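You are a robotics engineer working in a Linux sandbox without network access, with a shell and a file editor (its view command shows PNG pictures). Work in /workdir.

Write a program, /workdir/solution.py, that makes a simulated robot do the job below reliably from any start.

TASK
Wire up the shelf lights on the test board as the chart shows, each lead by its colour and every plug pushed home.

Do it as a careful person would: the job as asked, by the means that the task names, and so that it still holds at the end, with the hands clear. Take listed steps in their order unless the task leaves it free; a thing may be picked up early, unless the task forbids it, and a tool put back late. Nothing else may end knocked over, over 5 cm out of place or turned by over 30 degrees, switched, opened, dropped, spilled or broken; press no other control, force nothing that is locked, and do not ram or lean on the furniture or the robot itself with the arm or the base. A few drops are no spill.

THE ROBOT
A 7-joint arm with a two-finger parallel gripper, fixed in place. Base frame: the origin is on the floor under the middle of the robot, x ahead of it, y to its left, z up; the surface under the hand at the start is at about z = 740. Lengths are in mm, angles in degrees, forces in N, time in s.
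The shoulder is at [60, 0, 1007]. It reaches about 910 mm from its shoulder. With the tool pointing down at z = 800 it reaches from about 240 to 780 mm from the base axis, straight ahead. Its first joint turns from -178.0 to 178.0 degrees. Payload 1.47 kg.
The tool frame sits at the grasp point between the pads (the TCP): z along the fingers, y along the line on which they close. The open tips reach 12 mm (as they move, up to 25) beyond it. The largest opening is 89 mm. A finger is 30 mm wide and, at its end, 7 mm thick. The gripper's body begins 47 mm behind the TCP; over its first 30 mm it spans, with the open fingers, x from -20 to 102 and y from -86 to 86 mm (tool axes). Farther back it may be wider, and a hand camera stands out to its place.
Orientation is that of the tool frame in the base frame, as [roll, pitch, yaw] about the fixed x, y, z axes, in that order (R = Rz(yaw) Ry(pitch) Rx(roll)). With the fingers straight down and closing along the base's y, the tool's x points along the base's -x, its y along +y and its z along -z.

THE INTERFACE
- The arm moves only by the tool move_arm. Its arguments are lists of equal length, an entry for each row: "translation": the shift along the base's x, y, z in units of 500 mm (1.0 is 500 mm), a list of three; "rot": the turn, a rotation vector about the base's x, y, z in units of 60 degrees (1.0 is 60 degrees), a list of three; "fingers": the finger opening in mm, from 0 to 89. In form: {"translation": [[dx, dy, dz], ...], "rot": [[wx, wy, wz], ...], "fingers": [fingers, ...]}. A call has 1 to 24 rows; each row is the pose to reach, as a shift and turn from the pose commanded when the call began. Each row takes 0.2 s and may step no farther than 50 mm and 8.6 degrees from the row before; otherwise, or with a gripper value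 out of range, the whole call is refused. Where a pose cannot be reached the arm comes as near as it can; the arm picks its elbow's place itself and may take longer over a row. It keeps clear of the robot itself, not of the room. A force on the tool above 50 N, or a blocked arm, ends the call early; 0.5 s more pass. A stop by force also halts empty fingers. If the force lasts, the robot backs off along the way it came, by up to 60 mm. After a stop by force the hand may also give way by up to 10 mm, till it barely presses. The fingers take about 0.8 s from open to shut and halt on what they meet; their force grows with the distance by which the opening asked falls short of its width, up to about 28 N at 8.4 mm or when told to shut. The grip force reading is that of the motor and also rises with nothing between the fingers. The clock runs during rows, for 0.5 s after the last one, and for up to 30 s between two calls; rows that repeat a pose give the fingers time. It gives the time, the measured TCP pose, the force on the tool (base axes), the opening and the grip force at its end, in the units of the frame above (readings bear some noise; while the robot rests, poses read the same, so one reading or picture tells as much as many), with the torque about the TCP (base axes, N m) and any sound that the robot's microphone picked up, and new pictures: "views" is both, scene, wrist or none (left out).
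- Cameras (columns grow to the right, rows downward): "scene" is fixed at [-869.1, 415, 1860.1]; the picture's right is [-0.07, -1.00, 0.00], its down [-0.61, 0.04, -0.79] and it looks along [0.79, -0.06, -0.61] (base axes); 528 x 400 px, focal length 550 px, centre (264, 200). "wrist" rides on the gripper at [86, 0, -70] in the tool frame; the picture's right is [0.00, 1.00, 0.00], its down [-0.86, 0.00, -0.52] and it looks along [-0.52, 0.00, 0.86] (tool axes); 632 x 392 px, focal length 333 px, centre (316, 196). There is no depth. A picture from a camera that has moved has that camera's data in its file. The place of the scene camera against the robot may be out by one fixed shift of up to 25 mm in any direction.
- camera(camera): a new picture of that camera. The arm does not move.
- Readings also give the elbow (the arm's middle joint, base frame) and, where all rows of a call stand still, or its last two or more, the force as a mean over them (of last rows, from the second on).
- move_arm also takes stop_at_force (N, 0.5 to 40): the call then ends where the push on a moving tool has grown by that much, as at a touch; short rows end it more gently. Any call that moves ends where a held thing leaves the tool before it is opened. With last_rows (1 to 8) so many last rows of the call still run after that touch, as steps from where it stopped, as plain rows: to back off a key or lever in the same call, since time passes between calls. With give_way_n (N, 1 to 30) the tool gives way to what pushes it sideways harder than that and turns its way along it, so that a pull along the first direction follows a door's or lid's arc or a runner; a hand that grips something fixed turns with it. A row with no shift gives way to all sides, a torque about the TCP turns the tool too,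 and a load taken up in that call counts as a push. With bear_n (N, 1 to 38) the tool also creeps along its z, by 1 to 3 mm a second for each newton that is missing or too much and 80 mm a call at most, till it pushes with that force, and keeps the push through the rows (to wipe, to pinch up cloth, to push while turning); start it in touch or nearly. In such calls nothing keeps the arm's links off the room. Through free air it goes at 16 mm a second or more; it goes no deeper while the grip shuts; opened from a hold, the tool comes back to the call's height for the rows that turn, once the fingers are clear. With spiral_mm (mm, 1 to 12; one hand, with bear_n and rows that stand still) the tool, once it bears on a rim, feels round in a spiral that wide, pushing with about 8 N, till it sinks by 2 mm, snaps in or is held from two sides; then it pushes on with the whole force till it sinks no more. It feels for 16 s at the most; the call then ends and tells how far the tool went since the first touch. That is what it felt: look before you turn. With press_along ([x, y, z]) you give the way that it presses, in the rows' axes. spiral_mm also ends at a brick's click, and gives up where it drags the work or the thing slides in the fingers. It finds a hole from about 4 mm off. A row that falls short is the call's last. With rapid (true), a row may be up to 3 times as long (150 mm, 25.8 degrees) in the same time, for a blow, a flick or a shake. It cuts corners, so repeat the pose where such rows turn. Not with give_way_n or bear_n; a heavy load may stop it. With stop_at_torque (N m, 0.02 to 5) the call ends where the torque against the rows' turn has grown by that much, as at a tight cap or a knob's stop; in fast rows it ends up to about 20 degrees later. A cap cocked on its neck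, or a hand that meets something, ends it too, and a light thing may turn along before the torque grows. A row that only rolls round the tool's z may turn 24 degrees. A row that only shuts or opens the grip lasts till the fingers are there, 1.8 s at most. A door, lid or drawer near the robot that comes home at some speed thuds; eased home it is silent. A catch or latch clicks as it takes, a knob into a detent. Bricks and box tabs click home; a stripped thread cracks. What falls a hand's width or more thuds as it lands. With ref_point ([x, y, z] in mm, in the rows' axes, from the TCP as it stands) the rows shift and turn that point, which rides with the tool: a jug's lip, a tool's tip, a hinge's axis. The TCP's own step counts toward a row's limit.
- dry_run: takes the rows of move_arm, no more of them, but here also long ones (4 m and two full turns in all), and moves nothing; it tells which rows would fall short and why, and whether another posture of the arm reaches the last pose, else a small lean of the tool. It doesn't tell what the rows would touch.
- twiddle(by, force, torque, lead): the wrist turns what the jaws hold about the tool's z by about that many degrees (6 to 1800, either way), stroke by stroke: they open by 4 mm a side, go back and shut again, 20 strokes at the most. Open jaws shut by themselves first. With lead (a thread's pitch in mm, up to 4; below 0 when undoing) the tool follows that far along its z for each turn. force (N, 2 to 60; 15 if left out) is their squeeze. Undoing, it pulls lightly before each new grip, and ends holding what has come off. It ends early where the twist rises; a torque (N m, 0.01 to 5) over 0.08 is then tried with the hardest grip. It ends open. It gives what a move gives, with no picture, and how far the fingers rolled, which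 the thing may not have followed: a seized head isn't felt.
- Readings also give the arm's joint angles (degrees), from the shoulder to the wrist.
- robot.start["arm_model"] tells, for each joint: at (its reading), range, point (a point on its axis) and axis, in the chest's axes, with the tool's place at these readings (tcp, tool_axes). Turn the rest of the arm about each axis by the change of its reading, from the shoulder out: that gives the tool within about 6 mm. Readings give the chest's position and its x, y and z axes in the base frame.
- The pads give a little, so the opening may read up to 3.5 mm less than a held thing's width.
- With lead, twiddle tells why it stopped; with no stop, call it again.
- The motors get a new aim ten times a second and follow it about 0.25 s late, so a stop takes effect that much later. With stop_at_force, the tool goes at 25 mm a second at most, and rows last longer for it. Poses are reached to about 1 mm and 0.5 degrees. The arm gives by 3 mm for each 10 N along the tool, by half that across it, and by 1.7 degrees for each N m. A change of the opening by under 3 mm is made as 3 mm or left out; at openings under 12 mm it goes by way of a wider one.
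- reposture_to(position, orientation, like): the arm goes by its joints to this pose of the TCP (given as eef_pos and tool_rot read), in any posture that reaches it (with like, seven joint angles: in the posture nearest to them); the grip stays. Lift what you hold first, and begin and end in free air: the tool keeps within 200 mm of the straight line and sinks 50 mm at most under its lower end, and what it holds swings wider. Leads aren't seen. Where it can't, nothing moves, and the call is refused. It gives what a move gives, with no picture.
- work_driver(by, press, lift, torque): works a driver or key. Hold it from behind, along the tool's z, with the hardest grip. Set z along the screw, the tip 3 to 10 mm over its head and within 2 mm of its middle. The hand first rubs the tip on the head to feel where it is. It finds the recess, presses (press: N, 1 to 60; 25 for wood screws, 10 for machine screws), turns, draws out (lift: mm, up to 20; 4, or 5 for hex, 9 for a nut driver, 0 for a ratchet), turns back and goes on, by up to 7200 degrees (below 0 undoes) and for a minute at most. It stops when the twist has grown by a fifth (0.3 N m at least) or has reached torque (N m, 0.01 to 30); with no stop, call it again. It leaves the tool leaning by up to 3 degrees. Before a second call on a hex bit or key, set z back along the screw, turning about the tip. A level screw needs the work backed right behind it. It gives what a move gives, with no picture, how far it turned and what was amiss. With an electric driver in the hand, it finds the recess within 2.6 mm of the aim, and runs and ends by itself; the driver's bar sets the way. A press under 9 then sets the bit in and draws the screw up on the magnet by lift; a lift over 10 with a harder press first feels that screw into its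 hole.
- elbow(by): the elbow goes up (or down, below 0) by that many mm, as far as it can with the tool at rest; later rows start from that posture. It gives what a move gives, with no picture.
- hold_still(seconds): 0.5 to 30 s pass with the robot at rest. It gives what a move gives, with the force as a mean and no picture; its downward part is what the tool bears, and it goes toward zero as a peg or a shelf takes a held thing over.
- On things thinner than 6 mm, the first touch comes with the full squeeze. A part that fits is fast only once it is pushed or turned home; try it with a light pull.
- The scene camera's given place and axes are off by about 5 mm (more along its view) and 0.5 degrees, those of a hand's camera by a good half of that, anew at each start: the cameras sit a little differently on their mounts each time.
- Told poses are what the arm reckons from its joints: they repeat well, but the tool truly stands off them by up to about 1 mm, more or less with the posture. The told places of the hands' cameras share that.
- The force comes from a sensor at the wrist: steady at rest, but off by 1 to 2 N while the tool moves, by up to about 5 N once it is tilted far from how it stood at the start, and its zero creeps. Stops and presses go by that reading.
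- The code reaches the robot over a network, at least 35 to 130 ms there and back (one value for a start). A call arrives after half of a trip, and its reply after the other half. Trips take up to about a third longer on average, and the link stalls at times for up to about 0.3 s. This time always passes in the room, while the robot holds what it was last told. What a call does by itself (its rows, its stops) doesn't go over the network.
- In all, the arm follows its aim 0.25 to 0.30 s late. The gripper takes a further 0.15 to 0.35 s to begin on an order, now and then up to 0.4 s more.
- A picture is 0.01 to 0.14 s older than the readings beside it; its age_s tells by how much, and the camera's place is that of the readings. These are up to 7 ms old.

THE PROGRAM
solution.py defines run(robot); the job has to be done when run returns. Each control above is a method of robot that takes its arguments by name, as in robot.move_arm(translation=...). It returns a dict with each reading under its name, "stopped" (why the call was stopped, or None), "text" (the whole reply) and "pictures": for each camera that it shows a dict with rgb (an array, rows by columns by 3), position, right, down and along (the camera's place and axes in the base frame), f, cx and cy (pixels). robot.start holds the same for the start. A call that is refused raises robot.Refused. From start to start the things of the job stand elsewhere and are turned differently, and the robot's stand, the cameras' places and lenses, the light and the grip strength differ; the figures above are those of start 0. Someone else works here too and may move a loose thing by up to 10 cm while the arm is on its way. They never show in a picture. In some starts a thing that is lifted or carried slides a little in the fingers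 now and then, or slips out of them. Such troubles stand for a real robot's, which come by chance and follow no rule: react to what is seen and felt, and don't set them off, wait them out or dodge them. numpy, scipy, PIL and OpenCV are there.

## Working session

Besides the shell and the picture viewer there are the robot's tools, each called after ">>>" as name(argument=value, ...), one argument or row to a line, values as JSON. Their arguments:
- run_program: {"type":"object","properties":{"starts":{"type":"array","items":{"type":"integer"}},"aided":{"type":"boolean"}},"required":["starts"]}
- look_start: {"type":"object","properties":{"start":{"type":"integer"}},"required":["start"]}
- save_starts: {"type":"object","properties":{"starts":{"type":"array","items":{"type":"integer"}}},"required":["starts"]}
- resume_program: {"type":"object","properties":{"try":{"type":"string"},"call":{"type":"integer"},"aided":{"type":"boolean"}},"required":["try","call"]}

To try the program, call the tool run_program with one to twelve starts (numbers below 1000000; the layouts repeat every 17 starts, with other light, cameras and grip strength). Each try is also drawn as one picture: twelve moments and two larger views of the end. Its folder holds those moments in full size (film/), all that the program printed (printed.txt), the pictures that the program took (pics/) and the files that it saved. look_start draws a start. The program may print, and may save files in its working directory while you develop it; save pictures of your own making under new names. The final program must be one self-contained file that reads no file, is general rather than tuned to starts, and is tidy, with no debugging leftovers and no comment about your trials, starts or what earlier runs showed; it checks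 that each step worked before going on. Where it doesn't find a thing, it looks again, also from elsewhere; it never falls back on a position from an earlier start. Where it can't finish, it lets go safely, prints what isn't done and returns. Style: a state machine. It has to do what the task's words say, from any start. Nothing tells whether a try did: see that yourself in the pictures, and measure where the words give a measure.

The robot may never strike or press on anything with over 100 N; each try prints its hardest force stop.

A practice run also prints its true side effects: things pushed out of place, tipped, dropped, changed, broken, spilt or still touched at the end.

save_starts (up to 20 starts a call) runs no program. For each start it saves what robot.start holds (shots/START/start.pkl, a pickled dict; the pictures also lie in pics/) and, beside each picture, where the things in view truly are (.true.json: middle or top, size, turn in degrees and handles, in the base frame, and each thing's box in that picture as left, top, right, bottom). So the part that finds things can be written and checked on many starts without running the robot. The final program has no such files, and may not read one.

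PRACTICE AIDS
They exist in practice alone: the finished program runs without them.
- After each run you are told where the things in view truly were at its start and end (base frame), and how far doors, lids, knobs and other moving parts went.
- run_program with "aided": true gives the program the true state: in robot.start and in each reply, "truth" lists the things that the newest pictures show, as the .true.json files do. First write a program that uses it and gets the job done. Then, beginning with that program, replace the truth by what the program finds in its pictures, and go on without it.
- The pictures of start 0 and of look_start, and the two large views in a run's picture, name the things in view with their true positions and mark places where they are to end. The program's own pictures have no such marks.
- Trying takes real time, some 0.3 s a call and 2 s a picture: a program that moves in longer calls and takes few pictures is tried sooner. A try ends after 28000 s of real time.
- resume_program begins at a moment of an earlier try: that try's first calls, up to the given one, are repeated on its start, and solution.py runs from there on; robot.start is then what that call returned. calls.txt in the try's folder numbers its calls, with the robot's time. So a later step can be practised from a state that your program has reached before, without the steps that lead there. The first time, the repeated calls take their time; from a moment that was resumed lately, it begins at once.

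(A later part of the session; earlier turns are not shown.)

```bash
cd /workdir && cat src/h_job.py
```

```text
# --------------------------------------------------------------------------
# The job
# --------------------------------------------------------------------------

class State(Enum):
    FIND_BOARD = auto()
    FIND_SOCKETS = auto()
    FEEL_TABLE = auto()
    READ_CHART = auto()
    SURVEY = auto()
    APPROACH = auto()
    GRIP_PLUG = auto()
    GRIP_CORD = auto()
    UNPLUG = auto()
    PARK = auto()
    CARRY = auto()
    CHECK_GRIP = auto()
    INSERT = auto()
    SHOVE = auto()
    RELEASE = auto()
    FINISH = auto()
    END = auto()


class Job:
    """The state machine. Each state is the method of its name and returns the next state."""

    def __init__(self, robot):
        self.hand = Hand(robot)
        self.visits = Counter()
        self.board = None
        self.sightings = []     # of each socket's ring
        self.planner = None
        self.move = None
        self.held = None        # the held plug or cord, in the tool's axes
        self.idle_force = None  # what the wrist reads with the plug free in front of its socket
        self.misses = 0         # pushes without a click
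        self.tried = set()      # sockets that a plug was pushed into
        self.lodged = None      # the move that takes out a plug which is stuck half way
        self.phantoms = []      # sightings of plugs that a closer look did not bear out

    def run(self):
        state = State.FIND_BOARD
        while state is not State.END:
            trace(state.name)  # dev
            self.visits[state] += 1
            try:
                state = getattr(self, state.name.lower())()
            except self.hand.robot.Refused as refusal:
                print(f"A move was refused: {refusal}")
                self.hand.adopt_measured_pose()
                state = State.FINISH if self.planner is None or state is State.RELEASE else State.RELEASE

    # ---- Looking at the board ----

    def outward_gaze(self, place, wanted):
        """A way to look from the robot's side, as near to the wanted one as the last joint allows."""
        bearing = self.hand.bearing(place)
        off = wrap(wanted - bearing)
        return bearing + np.copysign(max(abs(off), 25.0), off)

    def look_at_sockets(self, offset, skew=None):
        hand, board = self.hand, self.board
        again = self.visits[State.FIND_SOCKETS] - 1
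        camera = board.point(offset, 135.0 + 15.0 * again, board.height + 170.0 - 10.0 * again)
        if skew is None:
            gaze = self.outward_gaze(camera + CAMERA_AHEAD * board.inward, board.yaw)
        else:
            gaze = hand.bearing(camera) + skew
        view = hand.look_from(camera + CAMERA_AHEAD * heading(gaze) - CAMERA_ABOVE * UP,
                              tool_axes(gaze + 180.0))
        return [(view, pixel) for pixel in find_rings(view, board.height, [board.yaw])]

    def look_down(self, offset, gap=75.0, height=200.0):
        board = self.board
        return self.hand.look_from(board.point(offset, gap, board.table + height), tool_axes(board.yaw))

    def find_board(self):
        """Sweep round until a row of sockets shows."""
        hand = self.hand
        if self.visits[State.FIND_BOARD] > 3:
            return State.FINISH
        radius = (400.0, 470.0, 340.0)[self.visits[State.FIND_BOARD] - 1]
        height = TABLE_GUESS + SOCKET_HEIGHT
        side = np.sign(hand.reading["joint angles"][6])
        first = hand.bearing(hand.place)
        seen = []
        for bearing in sorted(steps(90.0, 30.0) + first % 30.0, key=lambda bearing: abs(bearing - first)):
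            place = hand.shoulder + radius * heading(bearing)
            place[2] = TABLE_GUESS + 290.0
            view = hand.look_from(place, tool_axes(bearing + side * 30.0 + 180.0))
            seen += [(view, pixel) for pixel in find_rings(view, height, bearing + steps(60.0, 30.0))]
            self.board, self.sightings = rough_board(seen, height)
            if len(self.sightings) >= 4:
                return State.FIND_SOCKETS
        return State.FIND_BOARD

    def find_sockets(self):
        """Follow the row to both ends, then look at it from two sides to learn how the camera sits."""
        hand, height = self.hand, self.board.height
        earlier = [sighting for group in self.sightings for sighting in group]
        stations, seen = [], []
        while len(stations) < 8:
            offsets = self.board.offsets
            wanted = [*offsets, *(offsets[1:] + offsets[:-1]) / 2.0]
            if len(offsets) < SOCKET_COUNT:
                wanted += [offsets[0] + 70.0, offsets[-1] - 70.0]
            wanted = [offset for offset in wanted if all(abs(offset - done) > 105.0 for done in stations)]
            if not wanted:
                break
            stations.append(min(wanted, key=lambda offset: abs(offset - self.board.offset(hand.place))))
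            seen += self.look_at_sockets(stations[-1])
            self.board, _ = rough_board(earlier + seen, height)
        side = np.sign(hand.reading["joint angles"][6])
        ahead = np.clip(self.board.offset(hand.shoulder), offsets[-1] + 150.0, offsets[0] - 150.0)
        for way in (side, -side):
            seen += self.look_at_sockets(ahead - way * 70.0, way * 65.0)
        self.board, self.sightings = rough_board(earlier + seen, height)
        if len(self.sightings) == SOCKET_COUNT:
            self.board, hand.mount, error = adjust_board(self.board, self.sightings)
            if error < 0.6:
                return State.FEEL_TABLE
        return State.FIND_SOCKETS if self.visits[State.FIND_SOCKETS] < 3 else State.FINISH

    def feel_table(self):
        """Touch a bare spot of the table: the pictures don't tell heights well enough."""
        hand, board = self.hand, self.board
        offset = board.middle + 100.0 * (self.visits[State.FEEL_TABLE] - 1)
        view = self.look_down(offset)
        scene = Scene(board, [view])
        heights = []
        for aside in (-50.0, 50.0):
            spot = scene.bare_spot(board.point(offset + aside, 120.0, board.table))
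            hand.move(spot + 110.0 * UP, opening=NARROW)
            hand.move(spot + (FINGER_REACH + 14.0) * UP, settle=1)
            if not hand.move(spot + (FINGER_REACH - 14.0) * UP, step=2.0, stop_at_force=4.0):
                heights.append(hand.measured[0][2] - FINGER_REACH)
            hand.move(spot + 110.0 * UP)
        hand.move(spot + 200.0 * UP)
        trace('felt', np.round(heights, 1))  # dev
        if len(heights) < 2 or np.ptp(heights) > 1.2:
            return State.FEEL_TABLE if self.visits[State.FEEL_TABLE] < 3 else State.FINISH
        board.height = np.mean(heights) + SOCKET_HEIGHT
        self.board, hand.mount, _ = adjust_board(board, self.sightings)
        view.set_mount(hand.mount)
        self.board.depth = table_depth(self.board, [view])
        trace(np.round([self.board.yaw, self.board.distance, self.board.height, self.board.middle, self.board.depth], 1), round(_, 2))  # dev
        _pickle.dump((self.board.__dict__, hand.mount), open('board.pkl', 'wb'))  # dev
        return State.READ_CHART

    def read_chart(self):
        board = self.board
        for aside, gap, height in ((0.0, 70.0, 350.0), (70.0, 90.0, 330.0), (-70.0, 90.0, 330.0),
                                   (0.0, 130.0, 380.0), (150.0, 70.0, 350.0), (-150.0, 70.0, 350.0)):
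            place = board.point(board.middle + aside, gap, board.table + height)
            view = self.hand.look_from(place, tool_axes(self.outward_gaze(place, board.yaw) + 180.0, -30.0))
            chart = read_chart(view, board)
            trace(''.join(c[2] for c in chart or ['no?']))  # dev
            if chart:
                self.planner = Planner(self.hand, board, chart)
                return State.SURVEY
        return State.FINISH

    # ---- Looking at the leads ----

    def plug_in_socket(self, index, views):
        """The plug that shows in this socket, or None. Unless it is plainly home, it gets closer looks."""
        board, colour = self.board, self.planner.chart[index]
        view = min(views, key=lambda view: np.linalg.norm(view.place - board.socket(index)))
        plugs = [seated_plug(view, colour, board, index)]
        for aside in (0.0, 45.0, -45.0):
            trace('seated', index, round(plugs[-1].score, 2), round(board.gap(plugs[-1].centre), 1))  # dev
            if index in self.planner.seated and self.is_home(plugs[-1]):
                return plugs[-1]
            plugs.append(seated_plug(self.look_down(board.offsets[index] + aside, 85.0, 160.0), colour, board, index))
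        plugs.sort(key=lambda plug: plug.score)
        return plugs[-1] if plugs[1].score > 0.3 else None

    def is_home(self, plug):
        return plug.score > 0.55 and abs(self.board.gap(plug.centre) - SEATED_GAP) < 3.2

    def check_sockets(self, views):
        """Make sure that the plugs which have clicked are still home, and look for any that is stuck half way."""
        self.lodged = None
        for index in sorted(self.tried):
            plug = self.plug_in_socket(index, views)
            if plug is None or not self.is_home(plug):
                self.planner.seated.discard(index)
            if plug is None:
                self.tried.remove(index)
            elif index not in self.planner.seated:
                self.lodged = Move(plug, socket=index)

    def loose_plugs(self, view, colour):
        board = self.board
        plugged = [view.on_level(view.project(board.socket(index) - SEATED_GAP * board.inward),
                                 board.table + PLUG_RADIUS)
                   for index in self.planner.sockets(colour) if index in self.tried]
        return [plug for plug in find_plugs(view, colour, board)
                if all(np.linalg.norm(plug.centre - spot) > 15.0 for spot in plugged)]

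    def take_stock(self, scene, views):
        """Tell the planner of the loose plugs that show in these views."""
        def merit(plug):
            doubts = sum(other.colour == plug.colour and np.linalg.norm(other.centre - plug.centre) < 12.0
                         for other in self.phantoms)
            return plug.score + 0.05 * min(len(plug.cord), 5) - 0.3 * doubts

        scene.plugs = []
        for colour in COLOURS:
            if wanted := len(set(self.planner.sockets(colour)) - self.planner.seated):
                plugs = distinct([plug for view in views for plug in self.loose_plugs(view, colour)])
                for plug in plugs:
                    plug.cord = scene.follow_cord(plug)
                plugs.sort(key=merit, reverse=True)
                scene.plugs += [plug for plug in plugs[:wanted] if merit(plug) > PLUG_MATCH]
        self.planner.update(scene)

    def survey(self):
        """Look over the whole table and choose the next move."""
        board, planner = self.board, self.planner
        way = 1.0 if board.offset(self.hand.place) > board.middle else -1.0
        scene = Scene(board, [self.look_down(board.middle + way * aside) for aside in (260.0, 0.0, -260.0)])
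        self.check_sockets(scene.views)
        if len(planner.seated) == SOCKET_COUNT or self.visits[State.SURVEY] > MOST_MOVES:
            return State.FINISH
        views = list(scene.views)
        self.take_stock(scene, views)
        if self.lodged:
            self.move = self.lodged
            return State.UNPLUG
        for aside in (-380.0, -130.0, 130.0, 380.0):
            if any(planner.missing(colour) for colour in COLOURS):
                trace('AGAIN', [c for c in COLOURS if planner.missing(c)])  # dev
                views.append(self.look_down(board.middle + way * aside, 110.0 + 8.0 * (self.visits[State.SURVEY] % 4)))
                self.take_stock(scene, views)
        self.move = planner.next_move() or planner.stirring_move()
        if self.move is None:
            self.phantoms.clear()
            planner.blocked.clear()
            return State.SURVEY
        trace(self.move.plug.colour, self.where(self.move.plug.centre), int(wrap(self.move.plug.yaw - board.yaw)), '>', self.move.socket if self.move.spot is None else self.where(self.move.spot), 'link %d' % self.move.link if self.move.link else '')  # dev
        return State.APPROACH if self.move.link is None else State.GRIP_CORD

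    def where(self, point):  # dev
        return '(%d,%d)' % (self.board.offset(point) - self.board.middle, self.board.gap(point))  # dev

    # ---- Taking hold ----

    def setback(self, state=State.RELEASE):
        self.planner.setbacks[self.move.plug.colour] += 1
        trace('SETBACK!')  # dev
        return state

    def blocked(self, point):
        self.planner.blocked.append(point)
        return self.setback()

    def look_closely(self, point, yaw):
        """Bring the open hand over a point, with the camera's side toward yaw, and take a picture."""
        hand = self.hand
        axes = upright_axes(hand, point, yaw)
        above = point - 25.0 * heading(yaw)
        above[2] = self.board.table + 195.0
        hand.travel(hand.within_reach(above, axes), axes)
        hand.move(hand.place - 90.0 * UP, opening=60.0, settle=1, look=True)
        return hand.view()

    def approach(self):
        """Look at the plug from close by: it may have been moved."""
        plug = self.move.plug
        plugs = [other for other in self.loose_plugs(self.look_closely(plug.centre, plug.yaw), plug.colour)
                 if np.linalg.norm(other.centre - plug.centre) < 20.0 and other.axis @ plug.axis > 0.9]
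        if not plugs:
            self.phantoms.append(plug)
            return self.setback()
        plug.centre, plug.yaw = plugs[0].centre, plugs[0].yaw
        return State.GRIP_PLUG

    def lower_fingers(self, point, yaw, tips, pitch=0.0):
        """Feel the way down round this point, till the tips are at this height above the table.
        Returns the height that they have reached."""
        hand = self.hand
        pose = grasp_pose(hand, point, yaw, self.board.table + tips, pitch)
        if pose is None:
            return np.inf
        place, axes = pose
        hand.move(hand.within_reach(place + 72.0 * UP, axes, 0.0), axes, NARROW, settle=2)
        if hand.move(place + 16.0 * UP, stop_at_force=5.0):
            hand.aim(place, axes, step=2.0, stop_at_force=4.0)
        trace('short', round(hand.measured[0][2] - place[2], 1), 'lean', int(np.degrees(np.arccos(min(1, -axes[2, 2]))) + 0.5))  # dev
        return tips + hand.measured[0][2] - place[2]

    def close_on(self, point, axis):
        """Shut the fingers and note how they hold what is there."""
        self.hand.move(opening=0.0, look=True)
        place, axes = self.hand.measured
        self.held = Held(axes.T @ (point - place) * [1.0, 0.0, 1.0],
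                         np.degrees(np.arcsin(axes[:, 2] @ axis)))
        trace('w', self.hand.width)  # dev

    def holds_plug(self):
        return abs(self.hand.width - 2.0 * PLUG_RADIUS - 0.4) < 0.9

    def grip_plug(self):
        hand, plug = self.hand, self.move.plug
        wanted = HIGH_TIPS if self.planner.scene.beside(plug.pinch, plug.yaw) > 4.0 else LOW_TIPS
        tips = self.lower_fingers(plug.pinch, plug.yaw, wanted)
        if HIGH_TIPS + 0.8 < tips < np.inf and self.board.gap(plug.pinch) < CAMERA_AHEAD + 40.0:
            # The camera may have met a tall module; leaning back lifts it.
            hand.move(hand.place + 30.0 * UP)
            tips = self.lower_fingers(plug.pinch, plug.yaw, LOW_TIPS, 8.0)
        if tips > HIGH_TIPS + 0.8:
            return self.blocked(plug.pinch)
        if hand.reading["stopped"]:
            hand.move(hand.place + 0.5 * UP)
        self.close_on(plug.centre, plug.axis)
        if not self.holds_plug():
            return self.blocked(plug.pinch)
        return State.PARK if self.move.socket is None else State.CARRY

    def grip_cord(self):
        plug, link = self.move.plug, self.move.link
        point, yaw = plug.cord[link], plug.cord_yaw(link)
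        view = self.look_closely(point, yaw)
        across = point + steps(12.0, 0.5)[:, None] * heading(yaw + 90.0)
        match = view.sample(view.cords[plug.colour], across[:, None] + steps(8.0, 2.0)[:, None] * heading(yaw)).mean(axis=1)
        found = across[np.convolve(match, np.ones(5), "same").argmax()]
        if match.max() < 0.3 or self.lower_fingers(found, yaw, 0.5) > 2.0:
            return self.blocked(point)
        self.close_on(found, heading(yaw))
        if not 1.0 < self.hand.width < 5.0:
            return self.blocked(point)
        self.planner.snagged.discard(plug.colour)
        return self.setback(State.PARK)

    def unplug(self):
        """Take a plug that is not home, to draw it out and start afresh. It droops in its socket."""
        hand = self.hand
        self.held = Held(np.array([PINCH_BACK + 2.0, 0.0, FINGER_REACH - PLUG_RADIUS - 3.0]), 0.0)
        gap = max(self.board.gap(self.move.plug.centre), SEATED_GAP)
        hand.travel(*self.pose_at_socket(60.0, 120.0))
        hand.move(*self.pose_at_socket(gap, 45.0), opening=NARROW + 4.0, settle=2)
        if not hand.aim(*self.pose_at_socket(gap), stop_at_force=8.0):
            return self.setback()
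        hand.move(opening=0.0)
        trace('UNPLUG', round(gap, 1), hand.width)  # dev
        if hand.width < PLUG_RADIUS:
            self.tried.remove(self.move.socket)
            return self.setback()
        return self.withdraw()

    # ---- Moving a lead ----

    def park(self):
        """Lay the held plug or cord down on its spot, or short of it if the cord gets tight."""
        hand, move = self.hand, self.move
        axes = tool_axes(self.board.yaw, self.held.pitch) if move.link is None else hand.axes
        place = move.spot - axes @ self.held.centre
        height = max(place[2] + 22.0, hand.place[2])
        start = np.r_[hand.place[:2], height]
        if not (hand.move(start, stop_at_force=TUG) and hand.move(np.r_[place[:2], height], axes, stop_at_force=TUG)):
            hand.move(0.8 * hand.place + 0.2 * start)
            self.planner.setbacks[move.plug.colour] += 1
        hand.move(np.r_[hand.place[:2], place[2] + 0.5], step=3.0, stop_at_force=4.0)
        self.planner.blocked.clear()
        return State.RELEASE

    def pose_at_socket(self, gap, rise=0.0):
        """The pose that holds the plug's middle this far in front of its socket,
        rolled round the plug as far as the reach needs."""
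        hand, board = self.hand, self.board
        socket = board.socket(self.move.socket)
        side = np.sign(wrap(hand.bearing(socket) - board.yaw))
        for roll in np.arange(0.0, 40.0):
            axes = turn_about(board.inward, side * roll) @ tool_axes(board.yaw, self.held.pitch)
            if hand.excess_reach(socket - axes @ self.held.centre, axes) < -5.0:
                break
        return socket - gap * board.inward + rise * UP - axes @ self.held.centre, axes

    def held_centre(self):
        place, axes = self.hand.measured
        return place + axes @ self.held.centre

    def put_back(self):
        """Lay the held plug down in front of the board, to take it afresh."""
        board = self.board
        near = board.point(board.offset(self.move.plug.centre + self.hand.place) / 2.0, 130.0, board.table)
        self.move = Move(self.move.plug, spot=self.planner.scene.bare_spot(near) + 4.0 * UP)
        return self.setback(State.PARK)

    def withdraw(self):
        """Pull the held plug out of its socket and put it back."""
        hand = self.hand
        hand.move(hand.place - 40.0 * self.board.inward, step=2.0, stop_at_force=40.0)
        if hand.width < PLUG_RADIUS or hand.reading["stopped"]:
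            return self.setback()
        self.tried.discard(self.move.socket)
        return self.put_back()

    def carry(self):
        """Take the plug over the other leads to the front of its socket."""
        hand = self.hand
        lifted = hand.within_reach(hand.place + 56.0 * UP, hand.axes, 0.0), hand.axes
        for place, axes in (lifted, self.pose_at_socket(55.0, 18.0)):
            if not hand.move(place, axes, step=25.0, stop_at_force=TUG):
                if not self.holds_plug():
                    return self.setback()
                self.planner.snagged.add(self.move.plug.colour)
                return self.put_back()
        return State.CHECK_GRIP

    def check_grip(self):
        """See how the plug sits in the fingers. What lies behind it may mislead, so a change gets more looks."""
        hand, colour = self.hand, self.move.plug.colour
        shifts = []
        for gap, rise in ((50.0, 0.0), (70.0, 10.0), (45.0, 35.0)):
            hand.move(*self.pose_at_socket(gap, rise), step=20.0, settle=1, look=True)
            if not self.holds_plug():
                return self.setback()
            view = hand.view()
            if held_colour(view, self.held) != colour:
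                trace('COLOUR!')  # dev
                return self.put_back()
            front, rear = held_shifts(view, self.held, colour)
            trace('held %.1f %.1f' % (front, rear - front))  # dev
            if abs(front) < 2.8 and abs(rear - front) < 1.5:
                return State.INSERT
            shifts.append((front, rear))
        held = held_pose(view, self.held, *np.median(shifts, axis=0))
        trace('HELD', held.centre.round(1), round(held.pitch, 1))  # dev
        tilt = abs(held.pitch - self.held.pitch)
        if held.centre[0] < FINGER_HALF - BODY_HALF + 1.0 or tilt > 9.0 + 2.0 * self.planner.setbacks[colour]:
            self.held.centre = held.centre
            return self.put_back()
        self.held = held
        hand.move(*self.pose_at_socket(50.0), step=20.0)
        return State.INSERT

    # ---- Plugging in ----

    def clicked(self):
        return any("snap" in sound for sound in self.hand.sounds)

    def depth_left(self):
        """How far the held plug still is from home."""
        return self.board.gap(self.held_centre()) - SEATED_GAP

    def load(self):
        """The push on the plug, and the force across it."""
        force = self.hand.force - self.idle_force
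        ahead = -force @ self.board.inward
        return ahead, force + ahead * self.board.inward

    def nudge(self, ahead, give=0.8):
        """Go this far toward the socket, giving way sideways and keeping the plug level as the arm bends."""
        hand = self.hand
        turn = self.pose_at_socket(0.0)[1] @ hand.measured[1].T
        pin = hand.place + hand.axes @ self.held.centre + PLUG_HALF * self.board.inward
        shift = ahead * self.board.inward + give * self.load()[1] / STIFFNESS
        return hand.move(pin + turn @ (hand.place - pin) + shift, turn @ hand.axes, settle=1)

    def push(self, most, done, give=0.8):
        """Push in by small steps, till done() or with this force."""
        profile = []  # dev
        for _ in range(30):
            if done() or self.load()[0] > most or not self.nudge(1.5, give):
                break
            profile.append('%.0f:%.0f%s' % (self.depth_left() + SEATED_GAP, self.load()[0], '*' * self.clicked()))  # dev
        if profile: trace(*profile[-2:], '|')  # dev

    def ease_off(self):
        for _ in range(5):
            if self.load()[0] > 2.0:
                self.nudge(-1.4 * self.load()[0] / STIFFNESS)

    def push_home(self, most, give=0.8):
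        """Push till the plug clicks and sits firmly, or till it slides in the fingers."""
        self.push(most, lambda: self.clicked() or self.depth_left() < -2.0, give)
        if self.clicked():
            self.push(16.0, lambda: self.depth_left() < -3.0)
        self.ease_off()
        trace('mouth', np.round(self.hand.axes.T @ (self.held_centre() - self.board.socket(self.move.socket)), 1)[1:], self.hand.sounds)  # dev
        if self.clicked():
            self.planner.seated.add(self.move.socket)
            self.planner.blocked.clear()
        return self.clicked()

    def insert(self):
        """Feel the pin into the hole and push it home."""
        def entered():
            return self.depth_left() < ENTERED_GAP - SEATED_GAP

        hand = self.hand
        hand.aim(*self.pose_at_socket(PLUG_HALF + 2.5), step=15.0)
        self.idle_force = hand.force
        self.tried.add(self.move.socket)
        hand.sounds.clear()
        self.push(11.0, entered)
        if not entered() and self.depth_left() > PLUG_HALF - SEATED_GAP - 2.0:
            trace('SPIRAL')  # dev
            self.ease_off()
            hand.move(settle=2, bear_n=9.0, spiral_mm=4.0, press_along=self.board.inward.tolist())
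            if not entered():
                return self.withdraw()
        if not self.holds_plug():
            return self.setback()
        if self.push_home(27.0):
            return State.RELEASE
        self.misses += 1
        return State.SHOVE if entered() and self.misses % 2 == 0 else self.withdraw()

    def shove(self):
        """A tight plug slides in the fingers, so take it by its strain relief and push on its body."""
        hand = self.hand
        hand.move(opening=NARROW - 4.0)
        self.held = Held(np.array([BODY_HALF + FINGER_HALF, 0.0, FINGER_REACH - 7.0]), 0.0)
        hand.aim(*self.pose_at_socket(ENTERED_GAP + 2.0, -3.0), step=10.0)
        hand.move(opening=0.0)
        trace('SHOVE w', hand.width)  # dev
        hand.aim(*self.pose_at_socket(ENTERED_GAP + 2.0))
        return State.RELEASE if 1.0 < hand.width < 9.0 and self.push_home(38.0, 0.3) else self.setback()

    def release(self):
        """Let go and draw the hand up, clear of the board."""
        hand, board = self.hand, self.board
        hand.move(opening=NARROW)
        hand.move(hand.place - 3.0 * board.inward - 30.0 * hand.axes[:, 2])
        axes = tool_axes(angle_of(hand.axes[:, 0]))
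        above = board.point(board.offset(hand.place), max(board.gap(hand.place), 45.0), board.table + 160.0)
        hand.move(hand.within_reach(above, axes), axes)
        return State.SURVEY

    def finish(self):
        """The hand is open and high above the table by now; tell how far the job got."""
        if self.planner is None:
            print("Not done: could not make out the board and its chart; no lead is plugged in.")
            return State.END
        for index, colour in enumerate(self.planner.chart):
            if index not in self.planner.seated:
                print(f"Not done: no {colour} plug is home in socket {index + 1} from the left.")
        print(f"{len(self.planner.seated)} of {SOCKET_COUNT} plugs are home.")
        return State.END


def run(robot):
    Job(robot).run()
```

```bash
cd /workdir && cat src/g_plan.py
```

```text
# --------------------------------------------------------------------------
# Choosing what to do next
# --------------------------------------------------------------------------

@dataclass
class Move:
    """Where to take hold of a lead, and where to bring it: a socket or a spot on the table."""
    plug: Plug
    socket: int = None
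    spot: np.ndarray = None
    link: int = None        # of the cord, if the plug itself can't be taken


def upright_axes(hand, point, yaw, pitch=0.0):
    """Fingers down, as near to this yaw as the last joint allows."""
    bearing = hand.bearing(point)
    return tool_axes(bearing + np.clip(wrap(yaw - bearing), -WRIST_RANGE, WRIST_RANGE), pitch)


def grasp_pose(hand, point, yaw, tips, pitch=0.0):
    """The pose with this point between the fingers and their tips at this height,
    leaning outward as far as the reach needs; None if that is too far."""
    for lean in np.arange(0.0, 13.0):
        axes = turn_about(heading(hand.bearing(point) - 90.0), lean) @ upright_axes(hand, point, yaw, pitch)
        corner = abs(axes[2, :2]) @ [FINGER_HALF, NARROW / 2.0 + FINGER_THICK]
        place = point - (FINGER_REACH + (point[2] - tips - corner) / axes[2, 2]) * axes[:, 2]
        if hand.excess_reach(place, axes) < -3.0:
            return place, axes
    return None


class Planner:
    """Picks the lead that can be plugged in with the least trouble. A plugged lead lies in a loop
    in front of its sockets, so loose plugs are first moved from there to the table's near edge."""

    def __init__(self, hand, board, chart):
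        self.hand, self.board, self.chart = hand, board, chart
        self.scene = None
        self.seated = set()         # sockets whose plug has clicked
        self.setbacks = Counter()   # by colour
        self.snagged = set()        # colours whose cord has pulled tight
        self.blocked = []           # places where the fingers could not take hold
        self.layers = set()         # pairs of an upper and a lower lead

    def update(self, scene):
        self.scene = scene
        for plug in scene.plugs:
            for upper in scene.crossings(plug):
                self.layers = self.layers - {(plug.colour, upper)} | {(upper, plug.colour)}

    def plugs(self, colour):
        return sorted((plug for plug in self.scene.plugs if plug.colour == colour),
                      key=lambda plug: -self.board.offset(plug.centre))

    def sockets(self, colour):
        return [index for index, wanted in enumerate(self.chart) if wanted == colour]

    def missing(self, colour):
        """How many plugs of this colour are neither home nor seen on the table."""
        return len(set(self.sockets(colour)) - self.seated) - len(self.plugs(colour))

    def next_move(self):
        colours = [colour for colour in COLOURS if self.plugs(colour)]
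        if not colours:
            return None
        colour = min(colours, key=self.trouble)
        trace('plan', {c: round(self.trouble(c), 1) for c in colours}, [a[2] + '/' + b[2] for a, b in self.layers])  # dev
        for plug in sorted(self.in_the_way(colour), key=lambda plug: (
                not self.can_take(plug), len(self.scene.crossings(plug)), self.board.gap(plug.centre))):
            if not self.hemmed_in(plug.colour):
                if move := self.parking_move(plug) or self.dragging_move(plug):
                    return move
        free = [index for index in self.sockets(colour) if index not in self.seated]
        plug, socket = min(itertools.product(self.plugs(colour), free), key=lambda pair: self.detour(*pair))
        far = np.linalg.norm(self.board.socket(socket) - plug.centre) > 250.0
        if not self.can_take(plug) or (self.threaded(plug) and (far or colour in self.snagged)):
            if move := self.dragging_move(plug):
                return move
        return Move(plug, socket=socket)

    def begun(self, colour):
        return any(index in self.seated for index in self.sockets(colour))

    def covered(self, colour):
        """How many other loose leads lie on this one."""
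        return sum(lower == colour and bool(self.plugs(upper)) for upper, lower in self.layers)

    def trouble(self, colour):
        plugs = self.plugs(colour)
        clearing = sum(1.0 + 3.0 * self.hemmed_in(plug.colour)
                       + 2.0 * (self.covered(plug.colour) - ((colour, plug.colour) in self.layers))
                       for plug in self.in_the_way(colour))
        return (clearing + 3.5 * self.covered(colour) + 1.5 * max(self.setbacks[colour] - 1, 0)
                + sum(not self.can_take(plug) for plug in plugs) - 12.0 * self.begun(colour)
                + 4.0 * self.missing(colour))

    def in_the_way(self, colour):
        """The other leads' loose plugs that lie where this lead will be drawn along or end up."""
        board = self.board
        left, right = board.offsets[self.sockets(colour)]
        middle = (left + right) / 2.0
        corners = [board.point([left + 30.0, left + 30.0, middle + 45.0, middle - 45.0, right - 30.0, right - 30.0],
                               [0.0, 110.0, LOOP_DEPTH, LOOP_DEPTH, 110.0, 0.0], board.table)]
        if not self.begun(colour):
            corners += [plug.outline for plug in self.plugs(colour)]
        swept = Delaunay(np.vstack(corners)[:, :2])
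        return [plug for plug in self.scene.plugs
                if plug.colour != colour and board.gap(plug.centre) < LOOP_DEPTH + PLUG_HALF
                and self.setbacks[plug.colour] < 5 and not self.begun(plug.colour)
                and np.any((swept.find_simplex(plug.outline[:, :2]) >= 0) & (board.gap(plug.outline) < LOOP_DEPTH))]

    def hemmed_in(self, colour):
        """Whether this lead, if drawn toward the table's edge, might push another one's plug over it."""
        board = self.board
        lead = np.vstack([plug.outline for plug in self.plugs(colour)])
        return any(np.any((abs(board.offset(lead - other.centre)) < 20.0) & (board.gap(lead) < board.gap(other.centre)))
                   for other in self.scene.plugs if other.colour != colour and board.gap(other.centre) > LOOP_DEPTH + 10.0)

    def detour(self, plug, socket):
        """How much it disturbs the lead's other end to bring this plug to this socket first."""
        board = self.board
        plugs = self.plugs(plug.colour)
        if len(plugs) < 2:
            return np.linalg.norm(board.socket(socket) - plug.centre)
        is_left = plug is plugs[0]
        partner = plugs[1] if is_left else plugs[0]
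        tail = board.socket(socket) - (SEATED_GAP + PLUG_HALF) * board.inward
        aside = board.offset(tail - partner.centre)
        spare = 290.0 - np.linalg.norm(tail - partner.tail)
        return (max(-spare, 0.4 * spare * (board.gap(partner.centre) > LOOP_DEPTH))
                + 30.0 * (is_left != (socket == self.sockets(plug.colour)[0]))
                + 80.0 * ramp(-aside if is_left else aside, -30.0, 0.0)
                + 150.0 * (abs(aside) < 50.0 and board.gap(partner.centre) < 90.0)
                + 0.2 * board.gap(plug.centre) + 200.0 * (not self.can_take(plug))
                + 2.0 * self.scene.beside(plug.pinch, plug.yaw))

    def room_for_fingers(self, point, yaw):
        """Whether the fingers can come down here, within reach and clear of the board and its plugs."""
        board = self.board
        along, aside = (a.reshape(-1, 1) for a in np.meshgrid(steps(16.0, 8.0), steps(40.0, 8.0)))
        patch = point + along * heading(yaw) + aside * heading(yaw + 90.0)
        apart = abs(board.offset(patch)[:, None] - board.offsets[list(self.seated)])
        on_plug = np.any(apart < 8.0, axis=1) & (board.gap(patch) < SEATED_GAP + PLUG_HALF)
        return (board.gap(patch).min() > 2.0 and not on_plug.any()
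                and all(np.linalg.norm(point - place) > 14.0 for place in self.blocked)
                and grasp_pose(self.hand, point, yaw, board.table + LOW_TIPS) is not None)

    def can_take(self, plug):
        return (self.room_for_fingers(plug.pinch, plug.yaw)
                and self.scene.over(plug, -PLUG_HALF, BODY_HALF - 2.0) < 5.0)

    def threaded(self, plug):
        """Whether its cord runs under a plugged lead, round which it might pull tight."""
        return any(not self.plugs(other) for other in self.scene.crossings(plug))

    def parking_move(self, plug):
        """Carry a plug to the table's near edge."""
        if self.can_take(plug) and not (self.threaded(plug) and plug.colour in self.snagged):
            return Move(plug, spot=self.parking_spot(plug, plug.centre))
        return None

    def free_links(self, plug):
        """The links at which its cord can be pinched."""
        def is_free(point, yaw):
            return (self.board.gap(point) < self.board.depth - 10.0 and self.room_for_fingers(point, yaw)
                    and self.scene.beside(point, yaw) + self.scene.across(plug.colour, point, yaw) < 4.0)

        return [link for link in range(3, len(plug.cord) - 2) if is_free(plug.cord[link], plug.cord_yaw(link))]

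    def dragging_move(self, plug):
        """Draw a plug out toward the table's near edge by its cord, from behind what lies over it."""
        links = self.free_links(plug)
        if not links or self.hemmed_in(plug.colour):
            return None
        covered = max([link for other, link in self.scene.crossings(plug).items() if not self.plugs(other)], default=-1)
        link = min(links, key=lambda link: link + 15.0 * (link <= covered))
        return Move(plug, spot=self.parking_spot(plug, plug.cord[link], 60.0), link=link)

    def stirring_move(self):
        """A plug that doesn't show is brought into the open by the cord from its lead's plugged end."""
        board = self.board
        for index in sorted(self.seated, key=lambda index: self.setbacks[self.chart[index]]):
            if self.missing(self.chart[index]):
                plug = Plug(self.chart[index], self.scene.as_on_table(board.socket(index) - SEATED_GAP * board.inward),
                            board.yaw)
                plug.cord = self.scene.follow_cord(plug, 64)
                if links := self.free_links(plug):
                    spot = self.scene.bare_spot(board.point(board.offset(plug.cord[links[-1]] + plug.centre) / 2.0,
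                                                            board.depth / 2.0, board.table))
                    return Move(plug, spot=spot, link=links[-1])
        return None

    def parking_spot(self, plug, start, at_least=0.0):
        """A free spot near the table's edge, in its lead's own lane: a plug that is
        taken across another loose lead may wind its cord round it."""
        board, scene = self.board, self.scene
        offsets = np.arange(board.offsets[-1] - 40.0, board.offsets[0] + 40.0, 5.0)
        row = board.depth - PARKING_MARGIN
        spots = board.point(offsets, row, start[2])
        room = scene.room(scene.others(plug.colour), [other for other in scene.plugs if other is not plug])
        room = np.min([scene.at(room, spots + ahead * board.inward) for ahead in (-20.0, 0.0, 20.0)], axis=0)

        def lane(end):
            nearest = np.argmax(board.gap(end.outline) > min(row - 25.0, board.gap(end.outline).max() - 1.0))
            return board.offset(end.outline[nearest])

        own = self.plugs(plug.colour)
        middle = np.mean([lane(end) for end in own])
        wanted = middle + (32.0 if plug is own[0] else -32.0) * (len(own) - 1)
        anchor = middle
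        for partner in own:
            if partner is not plug and board.gap(partner.centre) > LOOP_DEPTH + 15.0:
                anchor = board.offset(partner.centre)
                wanted = anchor + 2.0 * (wanted - middle)
        fences = np.array([lane(other) for other in scene.plugs
                           if other.colour != plug.colour and board.gap(other.outline).max() > LOOP_DEPTH])
        beyond = np.any((fences - anchor) * (offsets[:, None] - fences) > 0.0, axis=1)
        far = np.array([self.hand.excess_reach(spot, tool_axes(board.yaw)) > -20.0 for spot in spots])
        cost = (abs(offsets - wanted) + 6.0 * np.maximum(28.0 - room, 0.0) + 200.0 * beyond + 400.0 * (room < 12.0)
                + 500.0 * (far | (np.linalg.norm(spots - start, axis=1) < at_least)))
        return spots[cost.argmin()]
```

```bash
cd /workdir && cat src/f_table.py src/e_plugs.py
```

```text
# --------------------------------------------------------------------------
# What lies on the table
# --------------------------------------------------------------------------

class Scene:
    """The table in front of the board, put together from several views."""

    CELL = 1.25
    LINK = 5.0      # between the points of a followed cord

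    def __init__(self, board, views):
        self.board = board
        self.views = views
        self.first = board.offsets[-1] - 150.0
        offsets = np.arange(self.first, board.offsets[0] + 150.0, self.CELL)
        self.points = board.point(*np.meshgrid(offsets, np.arange(0.0, board.depth, self.CELL)),
                                  board.table + CORD_RADIUS)
        nearness = [(view.sample(view.clear, self.points) > 0.99)
                    / np.linalg.norm(self.points - view.place, axis=-1) for view in views]
        nearest = np.argmax(nearness, axis=0)
        self.seen = np.max(nearness, axis=0) > 0.0
        self.leads = {colour: np.choose(nearest, [view.sample(view.cords[colour], self.points)
                                                  for view in views]) for colour in COLOURS}
        self.plugs = []

    def at(self, image, points):
        cells = [(self.board.gap(points)) / self.CELL, (self.board.offset(points) - self.first) / self.CELL]
        return map_coordinates(image, cells, order=1)

    def as_on_table(self, point):
        """Where a raised point shows, if taken for a plug that lies on the table."""
        view = min(self.views, key=lambda view: np.linalg.norm(view.place - point))
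        return view.on_level(view.project(point), self.board.table + PLUG_RADIUS)

    def others(self, colour):
        """Where the leads of all other colours lie."""
        return np.max([lead for other, lead in self.leads.items() if other != colour], axis=0)

    def room(self, taken, plugs):
        """For each cell, how far it is to the next taken cell or to one of these plugs."""
        taken = taken > 0.5
        for plug in plugs:
            taken |= np.linalg.norm(self.points - plug.centre, axis=-1) < BODY_HALF
        return self.CELL * cv2.distanceTransform((~taken).astype(np.uint8), cv2.DIST_L2, 5)

    def bare_spot(self, near):
        """A spot close to this point with nothing round it."""
        room = self.room(np.maximum(self.others(None), ~self.seen), self.plugs)
        cost = np.linalg.norm(self.points - near, axis=-1) + 30.0 * np.maximum(40.0 - room, 0.0)
        cost[abs(self.board.gap(self.points) - self.board.depth / 2.0) > self.board.depth / 2.0 - 45.0] = np.inf
        return self.points[np.unravel_index(cost.argmin(), cost.shape)]

    def follow_cord(self, plug, links=46):
        """Points along the plug's half of the cord, as far as it can be followed."""
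        own = cv2.GaussianBlur(self.leads[plug.colour], None, 0.8)
        near_others = cv2.dilate(self.others(plug.colour), np.ones((5, 5), np.uint8))
        likely = np.maximum(own, 0.4 * near_others)
        turns = np.array([-18.0, -9.0, -3.0, 0.0, 3.0, 9.0, 18.0])
        paths = (plug.tail + (CORD_RADIUS - PLUG_RADIUS) * UP)[None, None]
        yaws, scores = np.array([plug.yaw + 180.0]), np.zeros(1)
        for _ in range(links):
            yaws = yaws[:, None] + turns
            ends = paths[:, -1:] + self.LINK * heading(yaws)
            scores = scores[:, None] + self.at(likely, ends) - (turns / 40.0) ** 2
            kept = np.unravel_index(np.argsort(-scores, axis=None)[:150], scores.shape)
            paths = np.concatenate([paths[kept[0]], ends[kept][:, None]], axis=1)
            yaws, scores = yaws[kept], scores[kept]
        return paths[0, :np.cumsum(self.at(np.maximum(own, 0.2 * near_others), paths[0]) - 0.25).argmax() + 1]

    def crossings(self, plug):
        """The other leads that lie over this plug's cord, each with the last link that it covers."""
        hidden = self.at(self.leads[plug.colour], fine := resample(plug.cord, 5)) < 0.3
        covered = {colour: np.flatnonzero(hidden & (self.at(lead, fine) > 0.7))
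                   for colour, lead in self.leads.items() if colour != plug.colour}
        return {colour: links[-1] // 5 for colour, links in covered.items() if len(links)}

    def cord_within(self, image, centre, yaw, alongs, asides):
        """About how many mm of cord lie in this patch round a point."""
        along, aside = (a[..., None] for a in np.meshgrid(alongs, asides))
        patch = centre + along * heading(yaw) + aside * heading(yaw + 90.0)
        return float(self.at(image, patch).sum()) / (2.0 * CORD_RADIUS)

    def beside(self, centre, yaw):
        """How much cord lies where the fingers come down round this point."""
        return self.cord_within(self.others(None), centre, yaw, steps(FINGER_HALF, 1.0),
                                np.r_[-18.0:-9.0, 10.0:19.0])

    def across(self, colour, centre, yaw):
        """How much cord of other colours lies between the fingers round this point."""
        return self.cord_within(self.others(colour), centre, yaw, steps(FINGER_HALF, 1.0), steps(9.0, 1.0))

    def over(self, plug, first, last):
        """How much of other cords lies on this stretch of a plug."""
        return self.cord_within(self.others(plug.colour), plug.centre, plug.yaw,
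                                np.arange(first, last), steps(3.0, 1.0))


def resample(path, parts):
    """The path with each link cut into so many parts."""
    shares = np.arange(0.0, len(path) - 0.99, 1.0 / parts)
    return np.column_stack([np.interp(shares, np.arange(len(path)), axis) for axis in path.T])


# --------------------------------------------------------------------------
# Finding the plugs
# --------------------------------------------------------------------------

@dataclass
class Plug:
    """A plug as seen: its middle, and the way its pin points."""
    colour: str
    centre: np.ndarray
    yaw: float
    score: float = 0.0
    cord: np.ndarray = None     # points along its cord, from the tail on

    @property
    def axis(self):
        return heading(self.yaw)

    @property
    def tail(self):
        return self.centre - PLUG_HALF * self.axis

    @property
    def pinch(self):
        return self.centre - PINCH_BACK * self.axis

    @property
    def outline(self):
        """Points along the plug and its cord."""
        return np.vstack([self.centre + PLUG_HALF * self.axis, self.centre, self.cord])

    def cord_yaw(self, link):
        """The way of its cord at this link, toward the plug."""
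        return angle_of(self.cord[link - 2] - self.cord[link + 2])


def plug_scores(view, colour, centres, axes, seated=False):
    """How well the outline of a plug at each of these poses shows, up to 1."""
    sight = unit(centres - view.place)
    aside = unit(np.cross(sight, axes))
    slant = np.sum(sight * axes, axis=-1, keepdims=True)
    skew = abs(slant) / np.sqrt(1.0 - slant ** 2)
    shade = view.darkness if colour == "black" else view.colours[colour]

    def values(image, alongs, asides):
        spots = [centres + a * axes + b * aside for a in alongs for b in asides]
        return view.sample(image, np.stack(spots, axis=-2))

    def edge(inside, outside):
        contrast = np.tanh(2.0 * (values(shade, *inside) - values(shade, *outside)))
        return (contrast * values(view.clear, *outside)).mean(axis=-1)

    def sides(alongs, inner, outer):
        return [edge((alongs, [way * inner]), (alongs, [way * outer])) for way in (-1.0, 1.0)]

    def end(along, asides, way):
        step = way * (1.4 + 0.8 * skew)
        return edge(([along - step], asides), ([along + step], asides))

    body = (-10.0, -5.0, 0.0) if seated else (-10.0, -5.0, 0.0, 5.0, 10.0)
    root = BODY_HALF + skew * np.where(slant < 0.0, -PIN_RADIUS, PLUG_RADIUS)
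    flanks = sides(body, 4.6, 7.6)
    neck = np.mean(sides([-18.0 - 4.0 * skew - k for k in (0.0, 2.5, 5.0)], 1.0, 5.0), axis=0)
    ends = [end(-BODY_HALF - 3.3 * skew, (-5.0, 5.0), -1.0)]
    if not seated:
        ends += [end(root, (-1.0, 0.0, 1.0), 1.0), end(BODY_HALF + 4.0 * skew, (-4.5, 4.5), 1.0)]
    fill = values(view.colours[colour], body, (-4.0, -2.0, 2.0, 4.0)).mean(axis=-1)
    if colour != "black" or seated:
        return np.mean(flanks + ends + [neck], axis=0) * ramp(fill, 0.1, 0.5)

    # A shadow is as dark as a black body, so the bright pin has to show as well.
    pin = [root + k for k in (2.0, 3.5, 5.0)]
    glint = np.min([values(shade, pin, [b]) for b in (-1.2, 0.0, 1.2)], axis=0)
    shine = np.min([np.tanh(2.0 * (values(shade, pin, [b]) - glint)).mean(axis=-1)
                    for b in (-4.2, 4.2)], axis=0)
    tint = values(view.tint, body, (-7.0, -3.0, 3.0, 7.0)).mean(axis=-1)
    outline = np.mean([np.max(flanks, axis=0), np.mean(flanks, axis=0), neck, shine] + ends, axis=0)
    return outline * ramp(np.min(ends, axis=0), -0.8, 0.8) * ramp(fill, 0.1, 0.4) * ramp(tint, 0.4, 0.15)


def best_poses(view, plug, turns, shifts, sides, count=1, seated=False):
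    """The plugs that match best among these turns and shifts of a given one."""
    turn, shift, side = (a.ravel() for a in np.meshgrid(turns, shifts, sides))
    yaws = plug.yaw + turn
    centres = plug.centre + shift[:, None] * heading(yaws) + side[:, None] * heading(yaws + 90.0)
    scores = plug_scores(view, plug.colour, centres, heading(yaws), seated)
    return [Plug(plug.colour, centres[best], wrap(yaws[best]), float(scores[best]))
            for best in np.argsort(-scores)[:count]]


def find_plugs(view, colour, board):
    """The plugs of this colour that lie on the table, the likeliest first."""
    offsets = np.arange(board.offsets[-1] - 180.0, board.offsets[0] + 180.0, 1.5)
    grid = board.point(*np.meshgrid(offsets, np.arange(0.0, board.depth - 5.0, 1.5)),
                       board.table + PLUG_RADIUS)
    thick = cv2.GaussianBlur(view.sample(view.colours[colour], grid), None, 2.7)
    plugs = []
    for column, row, value in strongest_peaks(thick, 16 if colour == "black" else 6, 8):
        if value < 0.45:
            break
        seed = Plug(colour, grid[int(row), int(column)], 0.0)
        for rough in best_poses(view, seed, steps(176.0, 8.0), steps(9.0, 1.5), steps(7.5, 1.5), 4):
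            if rough.score > 0.25:
                plugs += best_poses(view, rough, steps(6.0, 1.5), steps(1.6, 0.4), steps(1.2, 0.4))
    return distinct([plug for plug in plugs if plug.score > PLUG_MATCH
                     and board.gap(plug.centre) < board.depth - 5.0])


def seated_plug(view, colour, board, index):
    """The best match for a plug of this colour in this socket."""
    plug = Plug(colour, board.socket(index) - (SEATED_GAP + 5.0) * board.inward, board.yaw)
    return best_poses(view, plug, steps(18.0, 3.0), steps(9.0, 0.5), steps(6.0, 0.75), seated=True)[0]


def distinct(plugs):
    """The plugs without second sightings of the same one, the likeliest first."""
    def same(plug, other):
        apart = plug.centre - other.centre
        return abs(apart @ other.axis) < 30.0 and abs(apart @ np.cross(UP, other.axis)) < 9.0

    kept = []
    for plug in sorted(plugs, key=lambda plug: -plug.score):
        if not any(same(plug, other) for other in kept):
            kept.append(plug)
    return kept


@dataclass
class Held:
    """How a plug or cord sits in the fingers."""
    centre: np.ndarray      # in the tool's axes
    pitch: float            # of the tool, when the plug is level

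    def points(self, view, along, aside, below):
        """Where these points of the plug are when this view is taken."""
        local = np.stack(np.broadcast_arrays(along, aside, below), axis=-1)
        return view.tcp + (self.centre + local @ turn_about([0, 1, 0], self.pitch)) @ view.tool.T

    def ends(self, view, shift=0.0):
        """Points on the outline of the body's front end and of its rear end."""
        aside = np.array([-4.9, -4.3, 4.3, 4.9])
        rim = np.sqrt(PLUG_RADIUS ** 2 - aside ** 2)
        return np.array([self.points(view, shift + BODY_HALF, aside, rim),
                         self.points(view, shift - BODY_HALF - 0.2, aside, -rim)])


def held_colour(view, held):
    """The colour of the plug in the fingers."""
    body = view.sample(view.balanced, held.points(view, steps(3.0, 1.5)[:, None] + 7.0, steps(3.0, 1.5), -5.0))
    shade = np.median(body, axis=(0, 1))
    return COLOURS[np.linalg.norm(shade / (shade.max() + 10.0) - SHADED_COLOURS, axis=1).argmin()]


def held_shifts(view, held, colour):
    """How far ahead of their expected places the front and the rear end of the held plug show."""
    shade = np.array(SHADED_COLOURS[COLOURS.index(colour)])
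    hue = unit(shade - shade.mean()) * (colour != "black")
    image = cv2.GaussianBlur((np.sqrt(view.balanced) @ (hue - 0.04)).astype(np.float32), None, 0.6)
    shifts = steps(11.0, 0.1)
    values = view.sample(image, np.array([held.ends(view, shift) for shift in shifts])).mean(axis=-1)
    return shifts[6 + ((values[:-12] - values[12:]) * [1.0, -1.0]).argmax(axis=0)]


def held_pose(view, held, front, rear):
    """How the plug sits in the fingers if its ends show with these shifts.
    One that lay on a cord is tilted and sits higher."""
    seen = view.project(np.array([held.ends(view, front)[0], held.ends(view, rear)[1]]))

    def changed(change):
        ahead, down, tilt = change
        raised = BODY_HALF * abs(np.sin(np.radians(tilt)))
        return Held(held.centre + [ahead, 0.0, down - raised], held.pitch + tilt)

    def misfit(change):
        rows = (view.project(changed(change).ends(view)) - seen)[..., 1].mean(axis=-1)
        return np.r_[rows / 0.7, change / [2.5, 1.0, 5.0]]

    return changed(least_squares(misfit, [0.0, 0.0, 2.0 * (front - rear)]).x)
```

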